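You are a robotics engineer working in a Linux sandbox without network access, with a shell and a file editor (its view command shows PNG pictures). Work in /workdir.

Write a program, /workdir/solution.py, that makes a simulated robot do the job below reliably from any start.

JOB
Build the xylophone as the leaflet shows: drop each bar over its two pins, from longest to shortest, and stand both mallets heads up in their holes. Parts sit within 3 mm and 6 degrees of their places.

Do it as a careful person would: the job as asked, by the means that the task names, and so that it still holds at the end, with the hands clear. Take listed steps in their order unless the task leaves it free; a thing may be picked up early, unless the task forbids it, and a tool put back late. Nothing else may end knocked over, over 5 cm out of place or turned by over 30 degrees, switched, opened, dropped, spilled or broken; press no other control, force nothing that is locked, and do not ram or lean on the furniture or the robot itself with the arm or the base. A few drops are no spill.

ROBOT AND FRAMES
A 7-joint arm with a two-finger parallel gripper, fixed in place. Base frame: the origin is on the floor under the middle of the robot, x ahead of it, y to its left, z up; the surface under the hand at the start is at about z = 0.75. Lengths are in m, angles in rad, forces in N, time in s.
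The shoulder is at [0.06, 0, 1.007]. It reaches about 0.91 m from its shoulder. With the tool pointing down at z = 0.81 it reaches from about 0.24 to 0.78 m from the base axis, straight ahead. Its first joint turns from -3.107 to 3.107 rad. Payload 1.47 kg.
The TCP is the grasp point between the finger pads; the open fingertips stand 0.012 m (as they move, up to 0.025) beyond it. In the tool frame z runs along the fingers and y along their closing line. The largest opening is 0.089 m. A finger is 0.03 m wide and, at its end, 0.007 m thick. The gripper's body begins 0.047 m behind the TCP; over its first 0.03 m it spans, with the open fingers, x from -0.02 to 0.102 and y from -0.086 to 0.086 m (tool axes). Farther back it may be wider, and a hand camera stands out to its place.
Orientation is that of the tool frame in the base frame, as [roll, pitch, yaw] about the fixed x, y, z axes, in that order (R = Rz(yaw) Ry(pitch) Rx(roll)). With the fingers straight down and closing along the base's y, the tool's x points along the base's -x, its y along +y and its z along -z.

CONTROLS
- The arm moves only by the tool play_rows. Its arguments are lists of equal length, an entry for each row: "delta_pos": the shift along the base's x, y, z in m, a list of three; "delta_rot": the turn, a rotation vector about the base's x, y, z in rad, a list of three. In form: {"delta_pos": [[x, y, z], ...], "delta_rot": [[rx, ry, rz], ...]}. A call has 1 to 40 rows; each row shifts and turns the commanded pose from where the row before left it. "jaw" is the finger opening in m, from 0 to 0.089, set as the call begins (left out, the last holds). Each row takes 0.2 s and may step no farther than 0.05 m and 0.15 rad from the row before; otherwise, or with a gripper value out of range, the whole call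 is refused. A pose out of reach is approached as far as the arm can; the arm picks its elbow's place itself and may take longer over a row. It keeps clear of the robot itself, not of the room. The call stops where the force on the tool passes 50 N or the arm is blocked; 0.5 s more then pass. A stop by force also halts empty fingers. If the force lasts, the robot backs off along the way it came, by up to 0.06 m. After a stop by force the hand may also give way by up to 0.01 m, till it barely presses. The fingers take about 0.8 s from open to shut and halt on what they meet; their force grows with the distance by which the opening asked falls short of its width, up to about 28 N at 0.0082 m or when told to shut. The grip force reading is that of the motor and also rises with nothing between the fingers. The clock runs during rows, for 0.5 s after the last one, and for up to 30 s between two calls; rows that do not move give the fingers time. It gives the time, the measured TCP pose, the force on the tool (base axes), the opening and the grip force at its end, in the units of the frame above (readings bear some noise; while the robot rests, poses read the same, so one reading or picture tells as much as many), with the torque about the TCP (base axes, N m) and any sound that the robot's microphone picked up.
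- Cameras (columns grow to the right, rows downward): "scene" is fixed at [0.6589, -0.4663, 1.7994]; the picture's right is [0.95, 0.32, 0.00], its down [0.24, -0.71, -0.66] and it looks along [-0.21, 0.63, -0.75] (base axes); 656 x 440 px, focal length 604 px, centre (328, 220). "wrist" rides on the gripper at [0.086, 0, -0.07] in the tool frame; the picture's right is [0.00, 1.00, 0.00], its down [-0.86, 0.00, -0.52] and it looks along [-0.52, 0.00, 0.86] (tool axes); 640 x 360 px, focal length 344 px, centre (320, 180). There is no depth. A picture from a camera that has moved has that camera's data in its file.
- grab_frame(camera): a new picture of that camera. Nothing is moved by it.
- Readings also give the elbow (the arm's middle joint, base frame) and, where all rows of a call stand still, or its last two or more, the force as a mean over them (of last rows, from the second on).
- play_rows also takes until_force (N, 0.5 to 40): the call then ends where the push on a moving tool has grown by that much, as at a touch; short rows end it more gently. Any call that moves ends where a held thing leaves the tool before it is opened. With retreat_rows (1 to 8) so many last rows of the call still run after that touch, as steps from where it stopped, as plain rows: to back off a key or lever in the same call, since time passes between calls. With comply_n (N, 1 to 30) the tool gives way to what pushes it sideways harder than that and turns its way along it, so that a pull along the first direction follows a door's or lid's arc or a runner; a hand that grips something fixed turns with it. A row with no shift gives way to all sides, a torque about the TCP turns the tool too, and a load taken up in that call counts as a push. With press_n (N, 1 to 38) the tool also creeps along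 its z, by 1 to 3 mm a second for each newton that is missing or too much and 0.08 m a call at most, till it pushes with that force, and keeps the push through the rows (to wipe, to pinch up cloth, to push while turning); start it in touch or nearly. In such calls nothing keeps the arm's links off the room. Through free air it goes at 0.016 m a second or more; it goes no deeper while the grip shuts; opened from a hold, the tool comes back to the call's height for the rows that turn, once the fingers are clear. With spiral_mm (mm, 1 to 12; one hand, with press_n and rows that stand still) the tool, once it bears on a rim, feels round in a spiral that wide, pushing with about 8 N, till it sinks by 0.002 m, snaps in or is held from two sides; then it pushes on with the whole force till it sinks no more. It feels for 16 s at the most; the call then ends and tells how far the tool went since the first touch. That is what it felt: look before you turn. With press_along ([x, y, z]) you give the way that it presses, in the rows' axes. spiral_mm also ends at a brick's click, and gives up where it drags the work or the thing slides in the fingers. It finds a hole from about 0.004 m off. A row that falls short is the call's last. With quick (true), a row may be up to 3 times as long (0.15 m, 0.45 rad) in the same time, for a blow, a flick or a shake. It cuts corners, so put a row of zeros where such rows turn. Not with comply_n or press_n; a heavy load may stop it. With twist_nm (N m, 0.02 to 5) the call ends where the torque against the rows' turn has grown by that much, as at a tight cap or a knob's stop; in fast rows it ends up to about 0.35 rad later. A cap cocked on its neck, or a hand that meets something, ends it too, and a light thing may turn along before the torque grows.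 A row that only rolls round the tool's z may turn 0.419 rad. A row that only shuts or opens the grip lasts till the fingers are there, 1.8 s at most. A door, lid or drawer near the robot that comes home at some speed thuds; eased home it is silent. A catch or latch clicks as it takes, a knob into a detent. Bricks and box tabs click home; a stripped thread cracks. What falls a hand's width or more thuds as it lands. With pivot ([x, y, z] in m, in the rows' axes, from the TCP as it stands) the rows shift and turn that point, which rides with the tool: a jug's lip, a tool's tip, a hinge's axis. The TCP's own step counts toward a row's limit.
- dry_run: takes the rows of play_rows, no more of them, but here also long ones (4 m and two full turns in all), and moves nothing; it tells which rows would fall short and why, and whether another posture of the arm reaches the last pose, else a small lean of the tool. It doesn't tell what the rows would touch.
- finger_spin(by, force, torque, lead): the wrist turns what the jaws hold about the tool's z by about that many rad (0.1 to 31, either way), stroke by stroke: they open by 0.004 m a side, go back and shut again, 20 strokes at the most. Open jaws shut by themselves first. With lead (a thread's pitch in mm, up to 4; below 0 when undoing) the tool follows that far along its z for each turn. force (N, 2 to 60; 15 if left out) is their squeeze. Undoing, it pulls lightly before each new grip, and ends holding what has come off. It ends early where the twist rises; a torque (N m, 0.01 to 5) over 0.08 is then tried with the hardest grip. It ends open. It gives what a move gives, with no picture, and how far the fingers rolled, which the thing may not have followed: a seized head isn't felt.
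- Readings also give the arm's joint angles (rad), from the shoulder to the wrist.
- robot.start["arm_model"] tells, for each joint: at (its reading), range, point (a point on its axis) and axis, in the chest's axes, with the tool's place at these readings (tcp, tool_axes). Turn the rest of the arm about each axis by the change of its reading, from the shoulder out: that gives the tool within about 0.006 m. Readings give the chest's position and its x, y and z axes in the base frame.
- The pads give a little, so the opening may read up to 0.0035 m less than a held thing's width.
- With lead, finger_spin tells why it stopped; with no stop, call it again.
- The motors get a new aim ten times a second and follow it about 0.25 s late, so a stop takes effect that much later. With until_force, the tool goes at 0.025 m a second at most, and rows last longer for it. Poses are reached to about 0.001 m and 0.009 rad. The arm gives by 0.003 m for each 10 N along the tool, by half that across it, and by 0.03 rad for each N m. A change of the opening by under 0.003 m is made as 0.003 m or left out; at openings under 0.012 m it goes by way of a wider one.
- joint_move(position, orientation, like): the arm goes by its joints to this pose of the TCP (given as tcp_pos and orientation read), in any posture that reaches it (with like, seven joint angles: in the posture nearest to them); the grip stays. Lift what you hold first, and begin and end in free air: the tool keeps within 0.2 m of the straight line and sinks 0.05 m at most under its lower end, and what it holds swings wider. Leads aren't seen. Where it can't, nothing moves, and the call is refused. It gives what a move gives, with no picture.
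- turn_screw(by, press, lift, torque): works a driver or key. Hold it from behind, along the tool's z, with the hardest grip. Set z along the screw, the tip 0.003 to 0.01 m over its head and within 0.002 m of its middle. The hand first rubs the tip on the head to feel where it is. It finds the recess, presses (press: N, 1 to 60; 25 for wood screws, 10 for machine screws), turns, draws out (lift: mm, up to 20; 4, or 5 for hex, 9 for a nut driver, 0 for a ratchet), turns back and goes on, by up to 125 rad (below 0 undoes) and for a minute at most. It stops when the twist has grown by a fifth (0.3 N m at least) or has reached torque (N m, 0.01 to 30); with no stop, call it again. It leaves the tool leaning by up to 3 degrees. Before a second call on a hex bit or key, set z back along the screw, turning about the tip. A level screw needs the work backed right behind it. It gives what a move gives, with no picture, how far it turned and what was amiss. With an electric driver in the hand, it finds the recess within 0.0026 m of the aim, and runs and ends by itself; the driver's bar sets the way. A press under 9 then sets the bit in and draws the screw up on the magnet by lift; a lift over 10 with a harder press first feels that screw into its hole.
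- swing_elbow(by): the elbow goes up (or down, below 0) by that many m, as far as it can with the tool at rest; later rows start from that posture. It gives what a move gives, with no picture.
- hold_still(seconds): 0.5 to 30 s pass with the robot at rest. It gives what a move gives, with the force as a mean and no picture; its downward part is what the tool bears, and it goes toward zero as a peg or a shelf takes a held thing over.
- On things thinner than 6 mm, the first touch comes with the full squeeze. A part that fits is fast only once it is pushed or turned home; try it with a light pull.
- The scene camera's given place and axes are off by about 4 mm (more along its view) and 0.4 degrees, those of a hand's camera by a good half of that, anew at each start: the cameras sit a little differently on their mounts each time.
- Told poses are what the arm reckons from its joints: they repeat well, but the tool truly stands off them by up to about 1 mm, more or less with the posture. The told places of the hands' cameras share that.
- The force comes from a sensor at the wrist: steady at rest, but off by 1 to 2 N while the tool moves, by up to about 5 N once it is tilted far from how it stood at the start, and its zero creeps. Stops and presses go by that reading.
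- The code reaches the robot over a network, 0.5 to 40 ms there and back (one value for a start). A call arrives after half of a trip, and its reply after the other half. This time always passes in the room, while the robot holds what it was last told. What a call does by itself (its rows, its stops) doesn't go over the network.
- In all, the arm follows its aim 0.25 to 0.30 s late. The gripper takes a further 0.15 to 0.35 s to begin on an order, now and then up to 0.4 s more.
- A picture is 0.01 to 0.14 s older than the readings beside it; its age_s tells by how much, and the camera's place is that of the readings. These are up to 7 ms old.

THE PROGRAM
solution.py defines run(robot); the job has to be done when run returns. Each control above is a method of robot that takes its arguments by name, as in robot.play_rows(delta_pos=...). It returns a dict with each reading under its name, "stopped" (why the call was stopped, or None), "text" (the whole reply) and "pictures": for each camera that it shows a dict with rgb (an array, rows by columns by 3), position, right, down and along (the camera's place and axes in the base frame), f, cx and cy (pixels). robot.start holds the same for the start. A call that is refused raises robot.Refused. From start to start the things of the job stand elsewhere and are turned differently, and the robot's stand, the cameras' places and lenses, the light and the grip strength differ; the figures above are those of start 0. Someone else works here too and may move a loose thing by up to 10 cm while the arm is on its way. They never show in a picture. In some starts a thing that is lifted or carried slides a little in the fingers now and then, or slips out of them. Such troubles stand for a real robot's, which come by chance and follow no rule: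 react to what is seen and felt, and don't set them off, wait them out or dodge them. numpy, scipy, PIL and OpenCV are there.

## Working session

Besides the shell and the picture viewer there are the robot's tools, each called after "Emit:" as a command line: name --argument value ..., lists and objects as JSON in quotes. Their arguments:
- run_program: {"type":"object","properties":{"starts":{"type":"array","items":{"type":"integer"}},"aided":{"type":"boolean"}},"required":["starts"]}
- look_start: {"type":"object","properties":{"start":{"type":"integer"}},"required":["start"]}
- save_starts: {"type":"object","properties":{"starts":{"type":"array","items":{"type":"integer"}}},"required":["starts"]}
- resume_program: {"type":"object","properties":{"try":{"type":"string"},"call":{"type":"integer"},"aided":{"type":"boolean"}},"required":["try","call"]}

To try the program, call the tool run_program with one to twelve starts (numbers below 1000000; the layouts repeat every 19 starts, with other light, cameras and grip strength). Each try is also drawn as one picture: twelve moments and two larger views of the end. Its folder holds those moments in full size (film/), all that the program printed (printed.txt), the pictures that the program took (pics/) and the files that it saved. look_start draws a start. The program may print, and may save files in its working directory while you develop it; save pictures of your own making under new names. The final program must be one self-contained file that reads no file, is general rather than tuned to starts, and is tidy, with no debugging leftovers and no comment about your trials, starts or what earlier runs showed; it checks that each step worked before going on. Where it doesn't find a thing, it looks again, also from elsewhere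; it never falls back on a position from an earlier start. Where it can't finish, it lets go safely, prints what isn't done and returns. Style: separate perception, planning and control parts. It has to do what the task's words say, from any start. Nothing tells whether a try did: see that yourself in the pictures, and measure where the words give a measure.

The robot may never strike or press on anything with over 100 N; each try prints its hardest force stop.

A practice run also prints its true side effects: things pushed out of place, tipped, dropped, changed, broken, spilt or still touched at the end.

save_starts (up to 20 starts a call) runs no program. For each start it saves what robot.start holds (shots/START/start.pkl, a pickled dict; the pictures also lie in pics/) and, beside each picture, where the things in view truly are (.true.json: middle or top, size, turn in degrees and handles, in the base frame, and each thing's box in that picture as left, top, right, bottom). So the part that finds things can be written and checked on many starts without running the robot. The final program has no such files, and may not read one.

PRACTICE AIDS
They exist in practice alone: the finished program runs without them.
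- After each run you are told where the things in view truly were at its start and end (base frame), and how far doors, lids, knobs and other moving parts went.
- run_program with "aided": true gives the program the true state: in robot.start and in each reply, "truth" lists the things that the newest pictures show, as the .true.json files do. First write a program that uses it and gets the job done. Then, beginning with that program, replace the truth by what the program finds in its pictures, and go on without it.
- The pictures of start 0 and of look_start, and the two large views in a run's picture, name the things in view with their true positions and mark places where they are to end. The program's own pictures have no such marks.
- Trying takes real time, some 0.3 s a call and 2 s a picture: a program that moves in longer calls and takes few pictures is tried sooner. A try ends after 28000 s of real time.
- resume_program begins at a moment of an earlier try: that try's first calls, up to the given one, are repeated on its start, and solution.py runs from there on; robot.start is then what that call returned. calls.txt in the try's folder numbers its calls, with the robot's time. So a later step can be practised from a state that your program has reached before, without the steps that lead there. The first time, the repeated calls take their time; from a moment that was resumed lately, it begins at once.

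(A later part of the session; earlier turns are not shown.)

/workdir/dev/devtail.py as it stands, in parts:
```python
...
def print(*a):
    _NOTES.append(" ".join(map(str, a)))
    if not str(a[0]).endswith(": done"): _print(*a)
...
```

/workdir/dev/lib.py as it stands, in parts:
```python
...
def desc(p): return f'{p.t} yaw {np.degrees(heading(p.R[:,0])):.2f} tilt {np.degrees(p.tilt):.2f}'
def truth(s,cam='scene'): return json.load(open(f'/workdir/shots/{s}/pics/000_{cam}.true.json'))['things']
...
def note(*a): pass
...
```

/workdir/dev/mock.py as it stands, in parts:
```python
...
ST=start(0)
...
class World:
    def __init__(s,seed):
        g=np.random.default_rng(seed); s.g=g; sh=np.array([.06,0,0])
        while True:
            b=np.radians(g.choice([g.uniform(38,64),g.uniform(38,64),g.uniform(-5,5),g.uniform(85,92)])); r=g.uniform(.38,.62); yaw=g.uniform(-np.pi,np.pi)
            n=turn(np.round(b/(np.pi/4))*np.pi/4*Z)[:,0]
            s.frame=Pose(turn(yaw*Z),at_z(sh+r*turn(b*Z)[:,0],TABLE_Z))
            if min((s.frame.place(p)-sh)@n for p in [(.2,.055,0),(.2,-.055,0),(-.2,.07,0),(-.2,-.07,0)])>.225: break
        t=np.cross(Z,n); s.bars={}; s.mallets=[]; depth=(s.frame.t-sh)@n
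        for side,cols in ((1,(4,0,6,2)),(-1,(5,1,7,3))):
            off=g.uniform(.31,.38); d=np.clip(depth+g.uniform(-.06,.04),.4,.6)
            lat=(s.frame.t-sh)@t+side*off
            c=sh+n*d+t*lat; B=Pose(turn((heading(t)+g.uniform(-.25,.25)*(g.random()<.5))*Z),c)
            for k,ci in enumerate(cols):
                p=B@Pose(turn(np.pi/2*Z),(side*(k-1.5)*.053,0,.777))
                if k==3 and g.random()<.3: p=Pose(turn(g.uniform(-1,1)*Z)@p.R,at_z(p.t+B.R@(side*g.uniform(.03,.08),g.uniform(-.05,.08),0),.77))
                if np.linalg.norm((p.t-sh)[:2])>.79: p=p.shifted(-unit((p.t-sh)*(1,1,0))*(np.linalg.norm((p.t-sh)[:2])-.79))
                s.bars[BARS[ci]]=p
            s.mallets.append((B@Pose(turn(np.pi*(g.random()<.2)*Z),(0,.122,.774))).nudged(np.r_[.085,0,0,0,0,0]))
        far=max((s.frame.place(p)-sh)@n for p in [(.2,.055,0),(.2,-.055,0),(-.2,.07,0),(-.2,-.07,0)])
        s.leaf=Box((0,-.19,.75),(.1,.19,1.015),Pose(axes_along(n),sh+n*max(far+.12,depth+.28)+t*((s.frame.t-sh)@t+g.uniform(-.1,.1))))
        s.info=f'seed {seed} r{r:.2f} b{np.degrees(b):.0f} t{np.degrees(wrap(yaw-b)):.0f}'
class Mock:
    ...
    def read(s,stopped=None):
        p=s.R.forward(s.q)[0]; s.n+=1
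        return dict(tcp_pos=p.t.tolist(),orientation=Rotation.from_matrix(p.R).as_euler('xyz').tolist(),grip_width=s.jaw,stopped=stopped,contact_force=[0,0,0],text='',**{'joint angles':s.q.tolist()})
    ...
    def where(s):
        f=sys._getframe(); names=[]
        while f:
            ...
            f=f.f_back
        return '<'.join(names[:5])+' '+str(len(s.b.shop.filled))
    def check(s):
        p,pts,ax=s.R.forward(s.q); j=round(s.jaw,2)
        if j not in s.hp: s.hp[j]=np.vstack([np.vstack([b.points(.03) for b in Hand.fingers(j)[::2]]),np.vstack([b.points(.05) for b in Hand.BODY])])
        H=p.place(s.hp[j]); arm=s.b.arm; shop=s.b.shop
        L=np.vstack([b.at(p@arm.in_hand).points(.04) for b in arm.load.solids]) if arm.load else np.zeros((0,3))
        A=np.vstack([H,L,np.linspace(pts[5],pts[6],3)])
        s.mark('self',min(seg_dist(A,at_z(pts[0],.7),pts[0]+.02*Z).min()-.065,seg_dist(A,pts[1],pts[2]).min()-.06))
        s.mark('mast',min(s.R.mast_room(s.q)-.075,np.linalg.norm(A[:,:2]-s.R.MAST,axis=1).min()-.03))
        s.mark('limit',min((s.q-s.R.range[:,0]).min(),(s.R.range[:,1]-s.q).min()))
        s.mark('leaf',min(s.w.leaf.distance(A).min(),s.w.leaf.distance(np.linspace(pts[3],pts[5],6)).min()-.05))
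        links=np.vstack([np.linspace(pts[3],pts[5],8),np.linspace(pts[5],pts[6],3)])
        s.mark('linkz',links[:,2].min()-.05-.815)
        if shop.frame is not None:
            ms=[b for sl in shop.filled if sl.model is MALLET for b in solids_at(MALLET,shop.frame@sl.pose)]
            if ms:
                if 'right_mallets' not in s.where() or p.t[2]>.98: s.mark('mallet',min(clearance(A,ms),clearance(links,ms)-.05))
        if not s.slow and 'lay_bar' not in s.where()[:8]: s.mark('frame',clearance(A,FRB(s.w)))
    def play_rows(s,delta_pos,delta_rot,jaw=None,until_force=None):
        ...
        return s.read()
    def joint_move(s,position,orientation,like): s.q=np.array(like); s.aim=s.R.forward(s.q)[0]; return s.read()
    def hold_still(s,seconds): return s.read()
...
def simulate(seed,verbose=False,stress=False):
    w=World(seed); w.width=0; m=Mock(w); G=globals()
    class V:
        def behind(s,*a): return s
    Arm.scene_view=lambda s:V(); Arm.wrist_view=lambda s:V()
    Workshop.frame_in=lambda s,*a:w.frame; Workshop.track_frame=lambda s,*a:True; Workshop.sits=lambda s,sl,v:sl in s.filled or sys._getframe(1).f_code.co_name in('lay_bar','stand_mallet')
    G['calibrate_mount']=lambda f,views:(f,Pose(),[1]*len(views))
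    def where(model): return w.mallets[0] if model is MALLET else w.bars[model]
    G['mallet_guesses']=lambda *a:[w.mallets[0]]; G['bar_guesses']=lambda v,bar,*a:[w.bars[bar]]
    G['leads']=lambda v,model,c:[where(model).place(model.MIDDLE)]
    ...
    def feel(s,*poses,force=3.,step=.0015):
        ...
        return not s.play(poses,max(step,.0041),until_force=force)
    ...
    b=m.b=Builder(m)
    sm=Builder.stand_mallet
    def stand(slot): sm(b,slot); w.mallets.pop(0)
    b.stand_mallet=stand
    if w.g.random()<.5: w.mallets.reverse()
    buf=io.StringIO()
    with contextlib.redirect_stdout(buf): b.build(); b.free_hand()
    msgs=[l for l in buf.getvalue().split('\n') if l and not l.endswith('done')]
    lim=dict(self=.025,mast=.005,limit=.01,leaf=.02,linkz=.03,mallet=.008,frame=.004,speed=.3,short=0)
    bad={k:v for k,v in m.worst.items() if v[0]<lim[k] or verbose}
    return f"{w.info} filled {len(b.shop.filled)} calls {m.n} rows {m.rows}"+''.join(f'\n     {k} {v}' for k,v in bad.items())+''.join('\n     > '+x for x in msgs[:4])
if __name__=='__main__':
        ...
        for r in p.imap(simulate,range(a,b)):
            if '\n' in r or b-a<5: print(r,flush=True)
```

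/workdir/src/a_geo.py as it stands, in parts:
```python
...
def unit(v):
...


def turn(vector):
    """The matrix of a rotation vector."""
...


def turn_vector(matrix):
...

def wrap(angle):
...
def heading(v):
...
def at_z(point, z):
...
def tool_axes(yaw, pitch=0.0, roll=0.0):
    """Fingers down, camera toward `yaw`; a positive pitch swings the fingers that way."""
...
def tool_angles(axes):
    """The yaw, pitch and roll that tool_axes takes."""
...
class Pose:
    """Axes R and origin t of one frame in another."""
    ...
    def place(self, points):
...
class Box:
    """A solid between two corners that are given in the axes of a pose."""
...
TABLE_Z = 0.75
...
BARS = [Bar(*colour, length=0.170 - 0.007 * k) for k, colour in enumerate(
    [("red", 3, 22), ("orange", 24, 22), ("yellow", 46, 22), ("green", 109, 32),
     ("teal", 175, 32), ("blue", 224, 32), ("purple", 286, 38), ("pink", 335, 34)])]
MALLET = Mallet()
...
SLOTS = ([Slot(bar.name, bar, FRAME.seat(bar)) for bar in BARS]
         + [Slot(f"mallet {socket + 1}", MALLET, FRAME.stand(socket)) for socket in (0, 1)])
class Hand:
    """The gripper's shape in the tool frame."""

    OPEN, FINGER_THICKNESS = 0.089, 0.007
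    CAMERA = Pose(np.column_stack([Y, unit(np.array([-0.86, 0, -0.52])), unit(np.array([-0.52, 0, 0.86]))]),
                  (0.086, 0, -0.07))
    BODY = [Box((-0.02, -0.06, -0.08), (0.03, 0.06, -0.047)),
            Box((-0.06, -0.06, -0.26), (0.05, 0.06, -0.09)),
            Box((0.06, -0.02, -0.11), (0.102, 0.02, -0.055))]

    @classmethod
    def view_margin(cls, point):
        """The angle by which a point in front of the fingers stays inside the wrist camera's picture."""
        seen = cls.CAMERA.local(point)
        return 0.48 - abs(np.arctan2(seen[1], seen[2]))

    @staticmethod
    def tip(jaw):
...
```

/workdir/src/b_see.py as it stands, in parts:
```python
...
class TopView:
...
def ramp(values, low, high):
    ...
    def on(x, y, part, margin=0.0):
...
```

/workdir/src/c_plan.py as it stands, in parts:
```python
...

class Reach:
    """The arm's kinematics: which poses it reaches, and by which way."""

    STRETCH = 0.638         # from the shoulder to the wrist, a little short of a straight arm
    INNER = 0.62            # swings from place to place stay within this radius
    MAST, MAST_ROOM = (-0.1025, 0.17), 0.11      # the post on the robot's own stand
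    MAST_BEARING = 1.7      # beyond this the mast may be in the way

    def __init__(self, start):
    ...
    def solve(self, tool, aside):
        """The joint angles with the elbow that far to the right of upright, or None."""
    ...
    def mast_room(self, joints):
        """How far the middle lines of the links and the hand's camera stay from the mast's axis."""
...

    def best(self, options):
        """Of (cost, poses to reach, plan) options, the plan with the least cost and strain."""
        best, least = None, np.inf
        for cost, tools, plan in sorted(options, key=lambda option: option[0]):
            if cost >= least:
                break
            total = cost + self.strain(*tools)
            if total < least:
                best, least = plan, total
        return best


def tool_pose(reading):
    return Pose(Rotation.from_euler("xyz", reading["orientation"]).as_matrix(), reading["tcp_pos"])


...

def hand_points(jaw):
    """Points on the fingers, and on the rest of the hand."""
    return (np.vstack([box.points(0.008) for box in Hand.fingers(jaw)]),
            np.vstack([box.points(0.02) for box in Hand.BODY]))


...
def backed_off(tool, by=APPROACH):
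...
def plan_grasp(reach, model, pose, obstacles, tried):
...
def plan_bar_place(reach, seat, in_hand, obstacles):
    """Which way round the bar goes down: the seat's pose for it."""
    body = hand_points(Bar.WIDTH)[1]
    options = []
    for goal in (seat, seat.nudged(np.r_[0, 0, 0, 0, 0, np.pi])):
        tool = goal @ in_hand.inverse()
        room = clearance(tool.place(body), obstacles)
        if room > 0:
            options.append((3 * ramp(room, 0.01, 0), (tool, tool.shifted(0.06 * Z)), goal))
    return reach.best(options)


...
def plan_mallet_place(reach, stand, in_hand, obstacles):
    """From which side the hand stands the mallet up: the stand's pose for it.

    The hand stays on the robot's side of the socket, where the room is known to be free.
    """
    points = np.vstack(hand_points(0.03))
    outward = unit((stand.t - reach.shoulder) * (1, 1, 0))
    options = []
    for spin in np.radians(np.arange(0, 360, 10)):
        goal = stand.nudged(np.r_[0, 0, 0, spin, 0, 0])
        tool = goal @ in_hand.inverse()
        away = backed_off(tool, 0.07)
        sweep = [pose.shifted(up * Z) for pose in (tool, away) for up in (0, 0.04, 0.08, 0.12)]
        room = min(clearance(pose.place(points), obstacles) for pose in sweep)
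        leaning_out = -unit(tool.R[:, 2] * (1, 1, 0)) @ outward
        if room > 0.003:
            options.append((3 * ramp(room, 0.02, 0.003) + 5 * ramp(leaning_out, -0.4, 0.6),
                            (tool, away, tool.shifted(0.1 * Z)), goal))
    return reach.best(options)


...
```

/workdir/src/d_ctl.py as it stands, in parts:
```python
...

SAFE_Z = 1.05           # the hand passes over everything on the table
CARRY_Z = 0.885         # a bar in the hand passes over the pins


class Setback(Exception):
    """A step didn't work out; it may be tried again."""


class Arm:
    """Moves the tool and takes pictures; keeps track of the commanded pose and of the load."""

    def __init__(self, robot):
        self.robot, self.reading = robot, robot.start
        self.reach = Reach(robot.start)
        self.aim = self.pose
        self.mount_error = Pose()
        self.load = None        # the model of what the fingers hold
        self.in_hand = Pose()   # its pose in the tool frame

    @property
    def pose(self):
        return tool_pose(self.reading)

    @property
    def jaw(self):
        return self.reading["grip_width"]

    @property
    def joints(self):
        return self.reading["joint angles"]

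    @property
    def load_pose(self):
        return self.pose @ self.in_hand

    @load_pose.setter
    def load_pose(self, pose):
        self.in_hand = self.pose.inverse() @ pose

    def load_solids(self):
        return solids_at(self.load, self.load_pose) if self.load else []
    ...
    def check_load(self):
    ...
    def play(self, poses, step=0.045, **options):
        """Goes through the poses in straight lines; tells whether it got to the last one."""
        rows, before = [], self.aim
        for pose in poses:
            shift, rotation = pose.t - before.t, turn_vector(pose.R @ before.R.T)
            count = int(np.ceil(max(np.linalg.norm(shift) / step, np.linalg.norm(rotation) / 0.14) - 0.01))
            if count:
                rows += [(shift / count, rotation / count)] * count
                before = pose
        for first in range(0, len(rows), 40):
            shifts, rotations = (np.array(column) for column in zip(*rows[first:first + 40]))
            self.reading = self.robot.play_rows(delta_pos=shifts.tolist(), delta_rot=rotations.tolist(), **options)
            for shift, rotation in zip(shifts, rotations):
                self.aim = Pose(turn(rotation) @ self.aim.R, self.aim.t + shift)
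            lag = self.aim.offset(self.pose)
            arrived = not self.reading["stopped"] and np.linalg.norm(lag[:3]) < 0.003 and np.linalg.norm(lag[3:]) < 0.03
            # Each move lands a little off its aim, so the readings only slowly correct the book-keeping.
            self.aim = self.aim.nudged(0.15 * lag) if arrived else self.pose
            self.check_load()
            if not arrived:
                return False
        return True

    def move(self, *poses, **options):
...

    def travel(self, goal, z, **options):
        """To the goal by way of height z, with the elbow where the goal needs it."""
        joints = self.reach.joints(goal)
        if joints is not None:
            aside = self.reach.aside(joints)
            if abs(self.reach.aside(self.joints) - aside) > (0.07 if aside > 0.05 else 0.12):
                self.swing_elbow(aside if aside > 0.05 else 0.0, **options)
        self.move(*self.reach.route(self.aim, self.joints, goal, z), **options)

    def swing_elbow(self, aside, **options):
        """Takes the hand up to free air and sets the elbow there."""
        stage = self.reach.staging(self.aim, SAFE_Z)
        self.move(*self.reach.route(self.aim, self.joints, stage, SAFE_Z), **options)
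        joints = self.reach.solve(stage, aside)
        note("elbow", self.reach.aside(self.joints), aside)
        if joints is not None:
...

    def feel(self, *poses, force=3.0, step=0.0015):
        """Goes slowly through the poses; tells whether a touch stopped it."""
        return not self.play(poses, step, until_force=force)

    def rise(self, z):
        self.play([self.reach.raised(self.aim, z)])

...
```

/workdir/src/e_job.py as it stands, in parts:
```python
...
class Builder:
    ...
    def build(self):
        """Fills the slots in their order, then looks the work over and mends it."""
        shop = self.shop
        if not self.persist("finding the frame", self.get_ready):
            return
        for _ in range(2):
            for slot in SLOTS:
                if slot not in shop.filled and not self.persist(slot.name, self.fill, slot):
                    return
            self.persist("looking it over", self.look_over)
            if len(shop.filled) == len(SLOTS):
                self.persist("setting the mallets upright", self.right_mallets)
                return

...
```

```bash
cd /workdir && cat > /tmp/l.py <<'E'
exec(open('/workdir/dev/lib.py').read())
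sh=np.array([.06,0])
for s in range(19):
    T=truth(s); out=f'{s:2d}'
    for t in T:
        if t['name'].endswith(' bar'):
            p=np.array(t['centre'])[:2]-sh; r=np.hypot(*p); off=(t['yaw']+90-np.degrees(heading(p))+90)%180-90
            if r>.68 or abs(t['centre'][2]-.771)>.001: out+=f" | {t['name'][:3]} r{r:.2f} off{off:.0f} z{t['centre'][2]} t{t['tilt']}"
    print(out)
# moved things?
for d in sorted(glob.glob('runs/013_*')+glob.glob('runs/011_*')):
    s=int(d.split('start')[1]); T={t['name']:t for t in truth(s)}
    for l in open(d+'/notes.txt'):
        m=re.search(r'grasp (\w+ bar) \[(\S+) (\S+) ',l)
        if m and m[1] in T and np.hypot(float(m[2])-T[m[1]]['centre'][0],float(m[3])-T[m[1]]['centre'][1])>.004: print(d,l[:80],T[m[1]]['centre'])
E
python3 /tmp/l.py
```

```text
 0 | yel r0.73 off-47 z0.771 t0 | pur r0.69 off-44 z0.771 t0
 1 | gre r0.71 off67 z0.764 t8
 2 | gre r0.67 off61 z0.767 t29
 3
 4 | gre r0.64 off55 z0.762 t27
 5 | red r0.69 off-33 z0.771 t0 | yel r0.76 off-40 z0.771 t0 | pur r0.72 off-36 z0.771 t0
 6 | yel r0.69 off-36 z0.771 t0 | gre r0.70 off37 z0.771 t0 | blu r0.65 off22 z0.763 t34
 7 | tea r0.57 off59 z0.765 t8
 8 | red r0.70 off-25 z0.771 t0 | ora r0.68 off27 z0.771 t0 | yel r0.75 off-33 z0.771 t0 | gre r0.79 off29 z0.761 t14 | blu r0.71 off17 z0.769 t7 | pur r0.72 off-29 z0.771 t0 | pin r0.71 off31 z0.771 t0
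 9 | yel r0.72 off-39 z0.771 t0 | blu r0.60 off73 z0.76 t4 | pur r0.68 off-35 z0.771 t0
10 | yel r0.72 off-43 z0.771 t0 | tea r0.61 off-61 z0.768 t20
11 | red r0.71 off-37 z0.771 t0 | yel r0.78 off-44 z0.771 t0 | gre r0.61 off60 z0.765 t7 | pur r0.74 off-41 z0.771 t0
12 | gre r0.58 off70 z0.767 t8
13 | red r0.69 off-44 z0.771 t0 | yel r0.76 off-50 z0.771 t0 | gre r0.62 off30 z0.756 t0 | blu r0.61 off-1 z0.764 t7 | pur r0.72 off-47 z0.771 t0
14 | yel r0.68 off-39 z0.771 t0
15 | gre r0.74 off20 z0.77 t25
16
17 | yel r0.73 off-34 z0.771 t0 | gre r0.78 off4 z0.77 t5 | pur r0.70 off-30 z0.771 t0 | pin r0.70 off31 z0.771 t0
18
runs/013_start3    #139/p38 grasp yellow bar [-0.3466 0.4583 0.7776 yaw 87.1 pitch -0.2 roll 0.8 [-0.358, 0.455, 0.771]
runs/013_start4    #216/p60 grasp blue bar [0.4521 -0.2413 0.7740 yaw 137.6 pitch -5.4 roll -5.9 [0.448, -0.253, 0.771]
runs/013_start4    #251/p70 grasp blue bar [0.4283 -0.2265 0.7689 yaw 93.1 pitch -6.0 roll 1.4]  [0.448, -0.253, 0.771]
```

```bash
cd /workdir && cp -r src old/src_v3 && python3 - <<'E'
import re
s=open('src/c_plan.py').read()
a=s.index('class Reach:'); b=s.index('    def best(self, options):')
new='''SAFE_Z = 1.05           # the hand passes over everything on the table
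CARRY_Z = 0.885         # a bar in the hand passes over the pins

# A way for the tool: poses up to a halt, the joint angles to take there (or None), and poses from there on.
Way = namedtuple("Way", "before posture after")


def steps_through(start, poses, step=0.045):
    """Poses on straight lines through the given ones, no farther apart than a row may go."""
    steps = []
    for pose in poses:
        shift, rotation = pose.t - start.t, turn_vector(pose.R @ start.R.T)
        count = int(np.ceil(max(np.linalg.norm(shift) / step, np.linalg.norm(rotation) / 0.14) - 0.01))
        steps += [Pose(turn(share * rotation) @ start.R, start.t + share * shift)
                  for share in np.linspace(0, 1, count + 1)[1:]]
        start = pose if count else start
    return steps


class Reach:
    """The arm's kinematics: which poses it reaches, and by which way."""

    STRETCH = 0.642         # from the shoulder to the wrist, a little short of a straight arm
    INNER = 0.6             # swings from place to place stay within this radius
    MAST = (-0.1025, 0.17)  # the post on the robot's own stand
    MAST_RADIUS, LINK_RADIUS, SHOULDER_RADIUS = 0.02, 0.045, 0.065
    ELBOW_SWINGS = (0.0, 0.12, -0.12, 0.16, 0.19)

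    def __init__(self, start):
        model = start["arm_model"]
        self.at, self.range = np.array(model["at"]), np.array(model["range"])
        chest = Pose(np.transpose(start["chest axes"]), start["chest position"])
        self.points, self.axes = chest.place(model["point"]), unit(np.array(model["axis"]) @ chest.R.T)
        self.home = tool_pose(start)
        self.shoulder = self.points[0]

    def bearing(self, point):
        return heading(point - self.shoulder)

    def radius(self, point):
        return np.linalg.norm((point - self.shoulder)[:2])

    def outward(self, point):
        return unit((point - self.shoulder) * (1, 1, 0))

    # ---- postures ----

    def forward(self, joints):
        """The tool's pose, and a point and the direction of each joint's axis."""
        moved, points, axes = Pose(), [], []
        for point, axis, R in zip(self.points, self.axes, turn(self.axes * (joints - self.at)[:, None])):
            points.append(moved.place(point))
            axes.append(moved.R @ axis)
            moved = moved @ Pose(R, point - R @ point)
        return moved @ self.home, np.array(points), np.array(axes)

    def converge(self, joints, tool, aside=None):
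        """The joint angles near these that give the tool's pose, or None.

        The elbow ends so far to the right of upright, or else where the least motion takes it.
        """
        for _ in range(25):
            pose, points, axes = self.forward(joints)
            jacobian = np.c_[np.cross(axes, pose.t - points), 0.3 * axes].T
            error = np.r_[tool.t - pose.t, 0.3 * turn_vector(tool.R @ pose.R.T)]
            if aside == 0:
                jacobian, error = np.vstack([jacobian, 0.3 * (np.arange(7) == 2)]), np.r_[error, -0.3 * joints[2]]
            elif aside:
                right = np.cross(self.outward(points[5]), Z)
                jacobian = np.vstack([jacobian, np.cross(axes, points[3] - points) @ right * (np.arange(7) < 3)])
                error = np.r_[error, aside - (points[3] - self.shoulder) @ right]
            if np.linalg.norm(error) < 5e-4:
                return joints if np.linalg.norm(points[5] - points[1]) < self.STRETCH + 0.004 * (aside is None) else None
            step = jacobian.T @ np.linalg.solve(jacobian @ jacobian.T + 1e-4 * np.eye(len(error)), error)
            joints = joints + step / max(1, np.abs(step).max() / 0.5)
        return None

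    def posture(self, tool, aside):
        """The joint angles for a pose with the elbow so far to the right of upright, or None."""
        bearing = self.bearing(backed_off(tool, 0.2).t)
        guess = (bearing - 5 * aside, 0.3 + 4 * abs(aside), 6 * aside, 1.7, 0, 1.1, wrap(bearing - tool_angles(tool.R)[0]))
        joints = self.converge(np.array(guess), tool, aside)
        return None if joints is None or abs(joints[4]) > 2.0 else np.r_[joints[:6], wrap(joints[6])]

    def joints(self, tool):
        """The joint angles for a pose, or None. The elbow is upright unless it has to give room."""
        for aside in self.ELBOW_SWINGS:
            joints = self.posture(tool, aside)
            if joints is None and not aside:
                break
            if joints is not None and self.ease(joints) >= 1:
                return joints
        return None

    def ease(self, joints):
        """How far a posture is from the mast, the arm itself and the joints' ends: 1 is ample, 0 the least."""
        pose, points, _ = self.forward(joints)
        hand, radii = pose.place(Hand.BALLS[:, :3]), Hand.BALLS[:, 3]
        links = np.vstack([np.linspace(points[k], points[k + 2], 10) for k in (1, 3)] + [points[6]])
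        trunk = np.vstack([np.linspace(at_z(self.shoulder, TABLE_Z), self.shoulder, 8), np.linspace(*points[1:3], 8)])
        to_mast = min(np.linalg.norm(links[:, :2] - self.MAST, axis=1).min() - self.LINK_RADIUS,
                      (np.linalg.norm(hand[:, :2] - self.MAST, axis=1) - radii).min()) - self.MAST_RADIUS
        to_trunk = (np.linalg.norm(hand - trunk[:, None], axis=2) - radii).min() - self.SHOULDER_RADIUS
        to_ends = min((joints - self.range[:, 0]).min(), (self.range[:, 1] - joints).min())
        aside = abs((points[3] - self.shoulder) @ np.cross(self.outward(points[5]), Z))
        return min((to_mast - 0.015) / 0.028, (to_trunk - 0.015) / 0.025, 0.3 + to_ends / 0.15, (0.29 - aside) / 0.09)

    def strain(self, *tools):
        """A cost for the posture at these poses: the last joint near its end, the wrist or the elbow straight."""
        cost = 0.0
        for tool in tools:
            joints = self.joints(tool)
            if joints is None:
                return np.inf
            cost = max(cost, 0.1 * abs(joints[6]) + 3 * ramp(abs(joints[6]), 2.4, 3.1)
                       + 2 * ramp(joints[5], 0.35, 0.1) + ramp(joints[3], 0.85, 0.65))
        return cost

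'''
c=s.index('def tool_pose(reading):')
best=s[b:c].rstrip()+'\n'
routes='''
    # ---- ways ----

    def raised(self, tool, z):
        """The pose lifted to at least z, and shifted as far as the arm needs for that."""
        lifted, out = tool.shifted(max(0.0, z - tool.t[2]) * Z), self.outward(tool.t)
        if self.joints(lifted) is not None:
            return lifted
        ways = [-out] if self.radius(tool.t) > 0.55 else [out, np.cross(out, Z), -out, np.cross(Z, out)]
        shifted = (lifted.shifted(by * way) for by in np.arange(0.015, 0.25, 0.015) for way in ways)
        return next((pose for pose in shifted if self.joints(pose) is not None), lifted)

    def climb(self, tool, z):
        """Poses from this one up to z, as straight as the arm allows."""
        count = int(np.ceil(max(0.0, z - tool.t[2]) / 0.09))
        return [tool] + [self.raised(tool, height) for height in np.linspace(tool.t[2], z, count + 1)[1:]]

    def route(self, start, twist, goal, z):
        """Poses from start to goal: up to z, round the base without overturning the last joint, down."""
        up, down = self.climb(start, z), self.climb(goal, z)[::-1]
        first, last = (np.r_[self.bearing(pose.t), min(self.INNER, self.radius(pose.t)), pose.t[2], tool_angles(pose.R)]
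                       for pose in (up[-1], down[0]))
        goal_joints = self.joints(goal)
        goal_twist = wrap(last[0] - last[3]) if goal_joints is None else goal_joints[6]
        yaw = first[3] + last[0] - first[0] - (goal_twist - twist)
        last[3] = yaw + wrap(last[3] - yaw)
        change = np.abs(last - first)
        count = 1 + int(max((self.INNER * change[0] + change[1] + change[2]) / 0.04, change[3:].sum() / 0.13))
        swing = [Pose(tool_axes(*angles), at_z(self.shoulder + radius * turn(bearing * Z)[:, 0], height))
                 for bearing, radius, height, *angles in np.linspace(first, last, count + 1)]
        if change[0] + change[3:].sum() < 0.6:
            swing = steps_through(up[-1], down[:1])[:-1]
        return steps_through(start, up + [self.raised(pose, z) for pose in swing] + down)

    def trouble(self, joints, poses):
        """A cost for following the poses from this posture; it is infinite where the arm would fall short."""
        cost, least = 0.0, min(0.0, self.ease(joints) - 0.1)
        for pose in poses:
            before, joints = joints, self.converge(joints, pose)
            if joints is None or self.ease(joints) < least:
                return np.inf
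            cost += max(0.0, 1 - self.ease(joints)) ** 2 + ramp(np.abs(joints - before).max(), 0.4, 0.9)
        return cost

    def way(self, start, joints, goal, z):
        """The easiest way to the goal, or None. If need be, it halts in free air to swing the elbow."""
        direct = self.route(start, joints[6], goal, z)
        best, least = Way([], None, direct), self.trouble(joints, direct) - 1.0
        ahead = np.clip(self.bearing(start.t), -1.4, 1.4)
        for halt in (start, Pose(tool_axes(ahead), at_z(self.shoulder + 0.42 * turn(ahead * Z)[:, 0], SAFE_Z))):
            if least <= 0:
                break
            halt = self.raised(halt, SAFE_Z)
            before = self.route(start, joints[6], halt, SAFE_Z)
            cost = self.trouble(joints, before)
            for aside in self.ELBOW_SWINGS:
                posture = self.posture(halt, aside) if cost < least else None
                if posture is not None and self.ease(posture) >= 1:
                    after = self.route(halt, posture[6], goal, z)
                    total = cost + self.trouble(posture, after)
                    if total < least:
                        best, least = Way(before, posture, after), total
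        return best if least < np.inf else None


'''
s=s[:a]+new+best+routes+s[c:]
s=s.replace("outward = unit((stand.t - reach.shoulder) * (1, 1, 0))\n    options","options").replace("(1, 1, 0)) @ outward","(1, 1, 0)) @ reach.outward(stand.t)")
s=s.replace("(tool, tool.shifted(0.06 * Z)), goal","(tool, tool.shifted(0.035 * Z)), goal")
open('src/c_plan.py','w').write(s)

s=open('src/a_geo.py').read()
s=s.replace('''            Box((0.06, -0.02, -0.11), (0.102, 0.02, -0.055))]
''','''            Box((0.06, -0.045, -0.11), (0.102, 0.045, -0.055))]
    BALLS = np.array([(0, -0.05, -0.015, 0.04), (0, 0.05, -0.015, 0.04), (0, 0, -0.1, 0.06),     # centre, radius
                      (0, 0, -0.18, 0.06), (0.085, -0.025, -0.08, 0.035), (0.085, 0.025, -0.08, 0.035)])
''')
open('src/a_geo.py','w').write(s)

s=open('src/d_ctl.py').read()
s=s.replace('''SAFE_Z = 1.05           # the hand passes over everything on the table
CARRY_Z = 0.885         # a bar in the hand passes over the pins


''','')
a=s.index('        rows, before = [], self.aim'); b=s.index('            lag = self.aim.offset')
s=s[:a]+'''        steps = steps_through(self.aim, poses, step)
        for first in range(0, len(steps), 40):
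            rows = list(zip([self.aim] + steps[first:], steps[first:first + 40]))
            self.reading = self.robot.play_rows(delta_pos=[(new.t - old.t).tolist() for old, new in rows],
                                                delta_rot=[turn_vector(new.R @ old.R.T).tolist() for old, new in rows],
                                                **options)
            self.aim = rows[-1][1]
'''+s[b:]
a=s.index('    def travel(self'); b=s.index('    def feel(self')
s=s[:a]+'''    def travel(self, goal, z, **options):
        """To the goal by way of height z, with the elbow where the way needs it."""
        way = self.reach.way(self.aim, self.joints, goal, z)
        if way is None:
            raise Setback("the arm finds no way there")
        if way.posture is not None:
            self.move(*way.before, **options)
            note("elbow", self.joints, way.posture)
            self.reading = self.robot.joint_move(position=list(self.reading["tcp_pos"]), like=way.posture.tolist(),
                                                 orientation=list(self.reading["orientation"]))
            self.aim = self.pose
            self.check_load()
        self.move(*way.after, **options)

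'''+s[b:]
s=s.replace("self.play([self.reach.raised(self.aim, z)])","self.play(self.reach.climb(self.aim, z))")
s=s.replace('''        return self.reading["joint angles"]''','''        return np.array(self.reading["joint angles"])''')
open('src/d_ctl.py','w').write(s)

s=open('dev/mock.py').read()
s=s.replace("s.R.mast_room(s.q)-.075","np.linalg.norm(np.vstack([np.linspace(pts[1],pts[3],12),np.linspace(pts[3],pts[5],12)])[:,:2]-s.R.MAST,axis=1).min()-.075")
s=s.replace(">.225: break",">.225 and max(np.linalg.norm((s.frame.place(p)-sh)[:2]) for p in [(-.16,0,0),(.12,0,0)])<.7 and np.linalg.norm((s.frame.place((.175,0,0))-sh)[:2])<.73: break")
s=s.replace("s.q=np.array(like); s.aim","s.halts+=1; s.q=np.array(like); s.aim").replace("s.n=0;","s.n=0; s.halts=0;").replace("rows {m.rows}","rows {m.rows} halts {m.halts} cpu {time.process_time()-t0:.0f}").replace("    w=World(seed);","    t0=time.process_time(); w=World(seed);").replace("linkz=.03","linkz=.01")
s=s.replace("if '\\n' in r or b-a<5","if '\\n' in r or b-a<9")
open('dev/mock.py','w').write(s)
E
grep -n "drawn_in\|right_of\|\.aside\|staging\|\.solve(" src/*.py | grep -v linalg; export OMP_NUM_THREADS=1 OPENBLAS_NUM_THREADS=1; time python3 dev/mock.py 0 8
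```

```text
seed 0 r0.45 b39 t-67 filled 10 calls 172 rows 1165 halts 3 cpu 9
     mast (-0.009, 12, 'take 0')
     leaf (-0.017, 157, 'stand_mallet 9')
seed 1 r0.48 b51 t67 filled 10 calls 169 rows 1144 halts 1 cpu 9
seed 2 r0.47 b92 t156 filled 10 calls 191 rows 1335 halts 11 cpu 14
seed 3 r0.48 b40 t-48 filled 10 calls 171 rows 1182 halts 2 cpu 9
seed 4 r0.47 b51 t57 filled 10 calls 168 rows 1166 halts 0 cpu 8
seed 5 r0.47 b87 t-120 filled 10 calls 183 rows 1349 halts 7 cpu 15
seed 6 r0.53 b47 t16 filled 10 calls 171 rows 1232 halts 0 cpu 8
seed 7 r0.59 b54 t128 filled 2 calls 64 rows 393 halts 0 cpu 13
     > yellow bar: there is no way to grip it
     > yellow bar: there is no way to grip it
     > yellow bar: there is no way to grip it
     > yellow bar: there is no way to grip it
real	0m49.092s
user	1m27.142s
sys	0m0.113s
```

```bash
cd /workdir && cat > /tmp/d.py <<'E'
import sys; sys.argv=sys.argv[:1]+sys.argv[1:]
__name__='x'
exec(open('/workdir/dev/mock.py').read())
seed=int(sys.argv[1]); rng=range(int(sys.argv[2]),int(sys.argv[3])+1)
orig=Mock.read
def read(s,stopped=None):
    r=orig(s,stopped)
    if s.n in rng:
        p=s.R.forward(s.q)[0]; print(s.n,s.where(),p.t,np.degrees(tool_angles(p.R)).round(),s.q.round(2),'ease %.2f'%s.R.ease(s.q),stopped,file=sys.stderr)
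    return r
Mock.read=read
w=World(seed); print(desc(w.frame),{b.name:desc(p) for b,p in w.bars.items()} if len(sys.argv)>4 else '',[desc(p) for p in w.mallets],w.leaf.pose.t)
print(simulate(seed))
E
export OMP_NUM_THREADS=1 OPENBLAS_NUM_THREADS=1; python3 /tmp/d.py 0 1 14 b & python3 /tmp/d.py 0 148 158 2>/tmp/e2 >/dev/null; wait; cat /tmp/e2
```

```text
[0.4118 0.2836 0.75  ] yaw -27.83 tilt 0.00 {'teal bar': '[0.2138 0.4144 0.777 ] yaw -135.00 tilt 0.00', 'red bar': '[0.1763 0.4519 0.777 ] yaw -135.00 tilt 0.00', 'purple bar': '[0.1389 0.4893 0.777 ] yaw -135.00 tilt 0.00', 'yellow bar': '[0.1014 0.5268 0.777 ] yaw -135.00 tilt 0.00', 'blue bar': '[0.6511 0.0982 0.777 ] yaw -135.00 tilt 0.00', 'orange bar': '[0.6886 0.0607 0.777 ] yaw -135.00 tilt 0.00', 'pink bar': '[0.7261 0.0233 0.777 ] yaw -135.00 tilt 0.00', 'green bar': '[ 0.7636 -0.0142  0.777 ] yaw -135.00 tilt 0.00'} ['[0.0112 0.4444 0.774 ] yaw 135.00 tilt 0.00', '[0.561  0.0158 0.774 ] yaw 135.00 tilt 0.00'] [0.6968 0.4654 0.8825]
seed 0 r0.45 b39 t-67 filled 10 calls 172 rows 1165 halts 3 cpu 9
     mast (-0.009, 12, 'take 0')
     leaf (-0.017, 157, 'stand_mallet 9')
148 set_jaw<grip<take 9 [ 0.6137 -0.037   0.7881] [135.  34.   0.] [ 0.19  1.07 -0.72  1.13  0.83  1.75 -2.89] ease 1.39 None
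149 take 9 [ 0.6137 -0.037   0.8081] [135.  34.   0.] [ 0.19  1.04 -0.73  1.13  0.82  1.78 -2.88] ease 1.47 None
150 travel<line_up<sink_mallet<stand_mallet 9 [0.5753 0.2389 1.05  ] [102. -56.   0.] [ 1.36  0.98 -1.2   1.12 -0.08  1.68 -1.46] ease 2.20 None
151 line_up<sink_mallet<stand_mallet 9 [0.5753 0.2389 0.8846] [102. -56.   0.] [ 1.4   1.13 -1.09  1.35  0.02  1.42 -1.28] ease 1.91 None
152 touch_block<sink_mallet<stand_mallet 9 [0.589  0.2419 0.8816] [102. -56.   0.] [ 1.35  1.16 -1.07  1.27  0.03  1.44 -1.29] ease 2.00 None
153 touch_block<sink_mallet<stand_mallet 9 [0.589  0.2419 0.8726] [102. -56.   0.] [ 1.34  1.17 -1.07  1.28  0.03  1.43 -1.28] ease 2.00 None
154 sink_mallet<stand_mallet 9 [0.5753 0.2389 0.8766] [102. -56.   0.] [ 1.4   1.14 -1.08  1.36  0.02  1.41 -1.27] ease 1.90 None
155 sink_mallet<stand_mallet 9 [0.5753 0.2389 0.8426] [102. -56.  -0.] [ 1.38  1.18 -1.05  1.36  0.05  1.37 -1.24] ease 1.89 None
156 sink_mallet<stand_mallet 9 [0.5753 0.2389 0.8326] [102. -56.  -0.] [ 1.38  1.2  -1.04  1.36  0.05  1.36 -1.23] ease 1.89 None
157 set_jaw<release<stand_mallet 9 [0.5753 0.2389 0.8326] [102. -56.  -0.] [ 1.38  1.2  -1.04  1.36  0.05  1.36 -1.23] ease 1.89 None
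158 stand_mallet 9 [0.5632 0.2954 0.8722] [102. -56.  -0.] [ 1.34  1.22 -1.04  1.1   0.05  1.58 -1.23] ease 2.23 None1 travel<view_from<survey<find_frame<get_ready 0 [0.3885 0.2647 1.0578] [39. 20. -0.] [ 0.67 -0.46  0.    2.34  0.    0.92  0.  ] ease 3.21 None
2 travel<view_from<frame_views<calibrate<get_ready 0 [0.4012 0.3    0.9655] [125.  -0.  -0.] [ 0.91 -0.05 -0.18  2.1  -0.01  1.09 -1.45] ease 3.20 None
3 travel<view_from<frame_views<calibrate<get_ready 0 [0.3623 0.2435 0.954 ] [39. 29. -0.] [ 0.59 -0.58  0.11  2.8   0.13  0.42 -0.09] ease 2.69 None
4 travel<view_from<frame_views<calibrate<get_ready 0 [0.4256 0.2695 0.9653] [-47.  -0.  -0.] [ 0.1  -0.05  0.53  2.1   0.03  1.09  1.43] ease 3.14 None
5 travel<view_from<frame_views<calibrate<get_ready 0 [0.4219 0.2699 0.8822] [125.  -0.  -0.] [ 0.12  0.06  0.53  2.24 -0.04  0.85 -1.51] ease 3.14 None
6 travel<view_from<survey<locate 0 [0.1686 0.421  1.0644] [76. 20. -0.] [ 0.31 -0.65  0.79  2.25  0.61  1.08 -0.47] ease 0.95 None
7 travel<view_from<measure<locate 0 [0.1202 0.4334 1.0644] [76. 20. -0.] [ 0.35 -0.7   0.85  2.24  0.63  1.1  -0.37] ease 0.16 None
8 travel<view_from<measure<locate 0 [0.217  0.4084 1.0643] [76. 20. -0.] [ 0.26 -0.58  0.74  2.25  0.57  1.06 -0.56] ease 1.66 None
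9 travel<view_from<measure<locate 0 [0.1178 0.4246 0.9234] [76. 20. -0.] [ 0.37 -0.58  1.08  2.54  0.79  0.66 -0.44] ease 0.32 None
10 travel<view_from<measure<locate 0 [0.2146 0.3996 0.9234] [76. 20. -0.] [ 0.25 -0.46  0.93  2.55  0.73  0.63 -0.66] ease 1.89 None
11 travel<take 0 [0.1708 0.4463 0.8411] [45. -0. -0.] [-0.6  -0.47  1.88  2.22  0.6   0.87  0.11] ease 0.12 None
12 take 0 [0.1708 0.4462 0.8111] [45. -0. -0.] [-0.69 -0.52  1.98  2.23  0.68  0.81  0.06] ease -0.28 None
13 take 0 [0.1708 0.4462 0.7911] [45. -0. -0.] [-0.74 -0.56  2.05  2.23  0.74  0.77  0.02] ease -0.49 None
14 set_jaw<grip<take 0 [0.1708 0.4462 0.7911] [45. -0. -0.] [-0.74 -0.56  2.05  2.23  0.74  0.77  0.02] ease -0.49 None
```

```bash
cd /workdir && python3 - <<'E'
s=open('src/c_plan.py').read()
old=s[s.index('        cost, least = 0.0, min(0.0, self.ease(joints) - 0.1)'):s.index('    def way(self')]
new='''        cost, ease = 0.0, self.ease(joints)
        least = min(0.0, ease - 0.1)
        for pose in poses:
            before, joints = joints, self.converge(joints, pose)
            ease = -np.inf if joints is None else self.ease(joints)
            if ease < least:
                return np.inf
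            cost += max(0.0, 1 - ease) ** 2 + ramp(np.abs(joints - before).max(), 0.4, 0.9)
        return cost + 4 * max(0.0, 1 - ease)

'''
s=s.replace(old,new)
open('src/c_plan.py','w').write(s)
s=open('src/e_job.py').read()
s=s.replace('''            for slot in SLOTS:
                if slot not in shop.filled and''','''            for slot in plan_order(self.reach, shop.frame):
                if slot not in shop.filled and''')
open('src/e_job.py','w').write(s)
s=open('src/c_plan.py').read()
s=s.replace('''def hand_points(jaw):''','''def plan_order(reach, frame):
    """The slots in the leaflet's order; of the sockets the far one comes first, to be out of the way."""
    return SLOTS[:len(BARS)] + sorted(SLOTS[len(BARS):], key=lambda slot: -reach.radius(frame.place(slot.pose.t)))


def hand_points(jaw):''')
open('src/c_plan.py','w').write(s)
E
export OMP_NUM_THREADS=1 OPENBLAS_NUM_THREADS=1; time python3 dev/mock.py 0 90 | uniq
```

```text
seed 7 r0.59 b54 t128 filled 2 calls 64 rows 393 halts 0 cpu 16
     > yellow bar: there is no way to grip it
seed 9 r0.45 b87 t-1 filled 10 calls 186 rows 1314 halts 11 cpu 14
     mast (-0.018, 161, 'take 9')
seed 15 r0.51 b38 t122 filled 10 calls 169 rows 1149 halts 1 cpu 9
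     mast (-0.03, 155, 'stand_mallet 9')
     mallet (0.001, 143, 'take 9')
seed 17 r0.47 b60 t-86 filled 9 calls 171 rows 1022 halts 0 cpu 10
     > mallet 1: there is no way to grip it
seed 21 r0.62 b54 t-81 filled 10 calls 172 rows 1248 halts 0 cpu 9
     frame (-0.002, 72, 'take 4')
seed 23 r0.46 b-0 t-157 filled 10 calls 168 rows 1204 halts 3 cpu 35
     self (0.02, 165, 'travel<view_from<leans<right_mallets 10')
     > setting the mallets upright: the arm finds no way there
seed 25 r0.43 b42 t135 filled 10 calls 170 rows 1188 halts 2 cpu 7
     mast (-0.003, 135, 'rise<stand_mallet 8')
seed 29 r0.53 b48 t126 filled 10 calls 173 rows 1222 halts 1 cpu 7
     mast (-0.032, 159, 'stand_mallet 9')
seed 30 r0.59 b44 t-107 filled 10 calls 169 rows 1162 halts 0 cpu 8
     frame (-0.005, 69, 'take 4')
seed 42 r0.58 b89 t-41 filled 9 calls 183 rows 1090 halts 8 cpu 20
     > mallet 1: there is no way to grip it
seed 46 r0.50 b91 t15 filled 10 calls 194 rows 1274 halts 13 cpu 12
     mast (0.002, 145, 'take 8')
seed 48 r0.59 b90 t-58 filled 3 calls 88 rows 516 halts 3 cpu 19
     > green bar: there is no way to grip it
seed 54 r0.49 b89 t-29 filled 8 calls 163 rows 984 halts 11 cpu 31
     > mallet 2: the arm finds no way there
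seed 58 r0.41 b-3 t-68 filled 10 calls 172 rows 1221 halts 1 cpu 8
     frame (-0.003, 72, 'take 4')
seed 59 r0.55 b63 t156 filled 2 calls 64 rows 395 halts 0 cpu 3
     > yellow bar: there is no way to grip it
seed 62 r0.60 b54 t-49 filled 2 calls 64 rows 389 halts 0 cpu 8
     > yellow bar: there is no way to grip it
seed 65 r0.52 b87 t-166 filled 10 calls 192 rows 1360 halts 11 cpu 12
     mast (-0.006, 178, 'rise<stand_mallet 9')
seed 66 r0.58 b89 t128 filled 8 calls 154 rows 840 halts 4 cpu 15
     > mallet 1: there is no way to grip it
seed 70 r0.49 b92 t163 filled 9 calls 207 rows 1412 halts 21 cpu 26
     > mallet 2: there is no way to grip it
seed 75 r0.58 b88 t100 filled 9 calls 177 rows 1082 halts 4 cpu 13
     > mallet 2: there is no way to grip it
seed 76 r0.45 b90 t-68 filled 9 calls 213 rows 1514 halts 23 cpu 44
     > mallet 1: there is no way to grip it
seed 77 r0.47 b87 t21 filled 9 calls 209 rows 1447 halts 23 cpu 130
     > mallet 2: the arm finds no way there
seed 81 r0.50 b49 t-62 filled 10 calls 171 rows 1171 halts 1 cpu 7
     frame (-0.003, 69, 'take 4')
real	9m3.290s
user	17m52.155s
sys	0m0.215s
```

```bash
cd /workdir && cat > /tmp/d2.py <<'E'
__name__='x'
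exec(open('/workdir/dev/mock.py').read())
R=Reach(ST)
for seed in (17,42,54,66,70,75,76,77):
    w=World(seed)
    for p in w.mallets:
        g=plan_grasp(R,MALLET,p,[],[]); c=p.place(MALLET.MIDDLE)
        if g is None or R.bearing(c)>2:
            print(seed,f'r {R.radius(c):.2f} b {np.degrees(R.bearing(c)):.0f} tipdir-b {np.degrees(wrap(heading(p.R[:,0])-R.bearing(c))):.0f}',g and np.degrees(tool_angles(g.tool.R)).round())
            t=Pose(p.R@tool_axes(0,.7),p.place((-.09,0,.012)))
            for a in (0,.08,.12,.16,.2,.23,-.08,-.12,-.16,-.2):
                q=R.posture(t,a)
                if q is not None and g is None: print('     ',a,q.round(2),round(R.ease(q),2))
for seed in (7,48,59,62):
    w=World(seed)
    for b,p in w.bars.items():
        if R.radius(p.t)>.72: print(seed,b.name,f'r {R.radius(p.t):.2f} off {np.degrees((heading(p.R[:,0])-R.bearing(p.t)+np.pi/2)%np.pi-np.pi/2):.0f}',plan_grasp(R,b,p,[],[]) is not None)
E
export OMP_NUM_THREADS=1 OPENBLAS_NUM_THREADS=1; python3 /tmp/d2.py; python3 /tmp/d.py 15 141 156 2>&1 | cut -c1-170
```

```text
17 r 0.61 b 100 tipdir-b -159 None
42 r 0.56 b 129 tipdir-b -129 None
      0 [ 2.45  0.99 -0.    1.11 -0.43  1.61  2.56] -1.85
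      0.08 [ 1.98  1.23  0.98  1.05 -1.17  1.95  2.82] -1.19
      -0.08 [ 2.91  1.19 -0.87  1.12  0.27  1.57  2.2 ] 0.7
54 r 0.49 b 125 tipdir-b -113 [12. 40.  0.]
66 r 0.56 b 127 tipdir-b -127 None
      0 [ 2.41  0.98 -0.    1.14 -0.44  1.58  2.54] -2.16
      0.08 [ 1.95  1.2   0.93  1.08 -1.15  1.91  2.79] -0.89
      -0.08 [ 2.87  1.16 -0.83  1.15  0.22  1.53  2.18] 0.42
70 r 0.52 b 131 tipdir-b -139 None
      0 [ 2.46  0.89 -0.    1.28 -0.34  1.59  2.7 ] -1.8
      0.08 [ 2.    1.06  0.78  1.23 -0.87  1.82  2.97] -1.1
      0.12 [ 1.82  1.69  1.79  1.19 -1.78  2.43  3.11] -0.05
      -0.08 [ 2.92  1.04 -0.74  1.29  0.19  1.56  2.38] 0.88
      -0.12 [ 3.12  1.31 -1.19  1.26  0.59  1.68  2.14] -0.11
75 r 0.56 b 122 tipdir-b 58 [180.  46.   0.]
75 r 0.63 b 50 tipdir-b 144 None
76 r 0.49 b 143 tipdir-b -147 None
      0 [ 2.63  0.82 -0.    1.4  -0.27  1.57  2.8 ] -0.39
      0.08 [ 2.17  0.97  0.71  1.36 -0.72  1.75  3.07] -2.51
      0.12 [ 1.98  1.2   1.12  1.32 -1.02  1.96 -3.07] -1.26
      -0.08 [ 3.11  0.96 -0.69  1.4   0.18  1.55  2.5 ] -0.04
      -0.12 [ 3.29  1.16 -1.04  1.38  0.48  1.64  2.3 ] -1.3
77 r 0.44 b 132 tipdir-b -132 [-9. 39. 15.]
7 red bar r 0.74 off -37 True
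7 purple bar r 0.77 off -40 True
7 yellow bar r 0.79 off -74 False
7 green bar r 0.77 off -6 True
48 yellow bar r 0.79 off -47 True
48 green bar r 0.78 off 77 False
59 red bar r 0.73 off -54 True
59 purple bar r 0.77 off -56 True
59 yellow bar r 0.79 off -76 False
62 red bar r 0.74 off -36 True
62 purple bar r 0.77 off -39 True
62 yellow bar r 0.79 off -75 False
141 travel<view_from<measure<locate 9 [0.1015 0.4607 0.9807] [79. 20.  0.] [ 0.51 -0.44  0.93  2.37  0.49  0.74 -0.24] ease 1.01 None
142 travel<view_from<measure<locate 9 [0.1995 0.441  0.9806] [79. 20.  0.] [ 0.46 -0.35  0.75  2.37  0.45  0.72 -0.45] ease 2.41 None
143 travel<take 9 [0.164  0.4646 0.8319] [143.  34. -14.] [ 0.87  0.13  0.41  2.44  1.28  0.41 -2.32] ease 3.07 None
144 take 9 [0.1555 0.4801 0.8077] [143.  34. -14.] [ 0.89  0.24  0.43  2.38  1.36  0.34 -2.4 ] ease 2.92 None
145 take 9 [0.1498 0.4904 0.7915] [143.  34. -14.] [ 0.91  0.32  0.45  2.34  1.41  0.29 -2.45] ease 2.83 None
146 set_jaw<grip<take 9 [0.1498 0.4904 0.7915] [143.  34. -14.] [ 0.91  0.32  0.45  2.34  1.41  0.29 -2.45] ease 2.83 None
147 take 9 [0.1499 0.4904 0.8115] [143.  34. -14.] [ 0.91  0.25  0.44  2.36  1.33  0.32 -2.35] ease 2.91 None
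148 travel<line_up<sink_mallet<stand_mallet 9 [0.2682 0.3451 1.05  ] [-160.  -56.    0.] [ 0.72 -0.76  0.51  2.71 -0.72  0.54 -1.75] ease 1.83 None
149 line_up<sink_mallet<stand_mallet 9 [0.2682 0.3451 0.8872] [-160.  -56.    0.] [-0.01 -0.8   1.23  2.81 -1.15  0.03 -0.99] ease -0.02 None
150 touch_block<sink_mallet<stand_mallet 9 [0.273  0.3319 0.8842] [-160.  -56.    0.] [-0.03 -0.87  1.22  2.84 -1.18 -0.05 -0.97] ease -0.14 None
151 touch_block<sink_mallet<stand_mallet 9 [0.273  0.3319 0.8752] [-160.  -56.    0.] [-0.09 -0.93  1.28  2.84 -1.17 -0.11 -0.93] ease -0.56 None
152 sink_mallet<stand_mallet 9 [0.2682 0.3451 0.8792] [-160.  -56.   -0.] [-0.06 -0.85  1.28  2.81 -1.16 -0.02 -0.95] ease -0.35 None
153 sink_mallet<stand_mallet 9 [0.2682 0.3451 0.8452] [-160.  -56.    0.] [-0.21 -1.05  1.47  2.8  -1.1  -0.21 -0.84] ease -1.58 None
154 sink_mallet<stand_mallet 9 [0.2682 0.3451 0.8352] [-160.  -56.    0.] [-0.23 -1.11  1.52  2.79 -1.07 -0.26 -0.82] ease -1.83 None
155 set_jaw<release<stand_mallet 9 [0.2682 0.3451 0.8352] [-160.  -56.    0.] [-0.23 -1.11  1.52  2.79 -1.07 -0.26 -0.82] ease -1.83 None
156 stand_mallet 9 [0.2139 0.3252 0.8747] [-160.  -56.   -0.] [ 0.37 -0.74  1.14  2.91 -1.    0.26 -1.01] ease 0.96 None
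[0.4579 0.3162 0.75  ] yaw 160.09 tilt 0.00  ['[0.0978 0.5475 0.774 ] yaw 135.00 tilt 0.00', '[0.5478 0.0521 0.774 ] yaw 135.00 tilt 0.00'] [0.7376 0.5032 0.8825]
seed 15 r0.51 b38 t122 filled 10 calls 169 rows 1149 halts 1 cpu 9
     mast (-0.03, 155, 'stand_mallet 9')
     mallet (0.001, 143, 'take 9')
```

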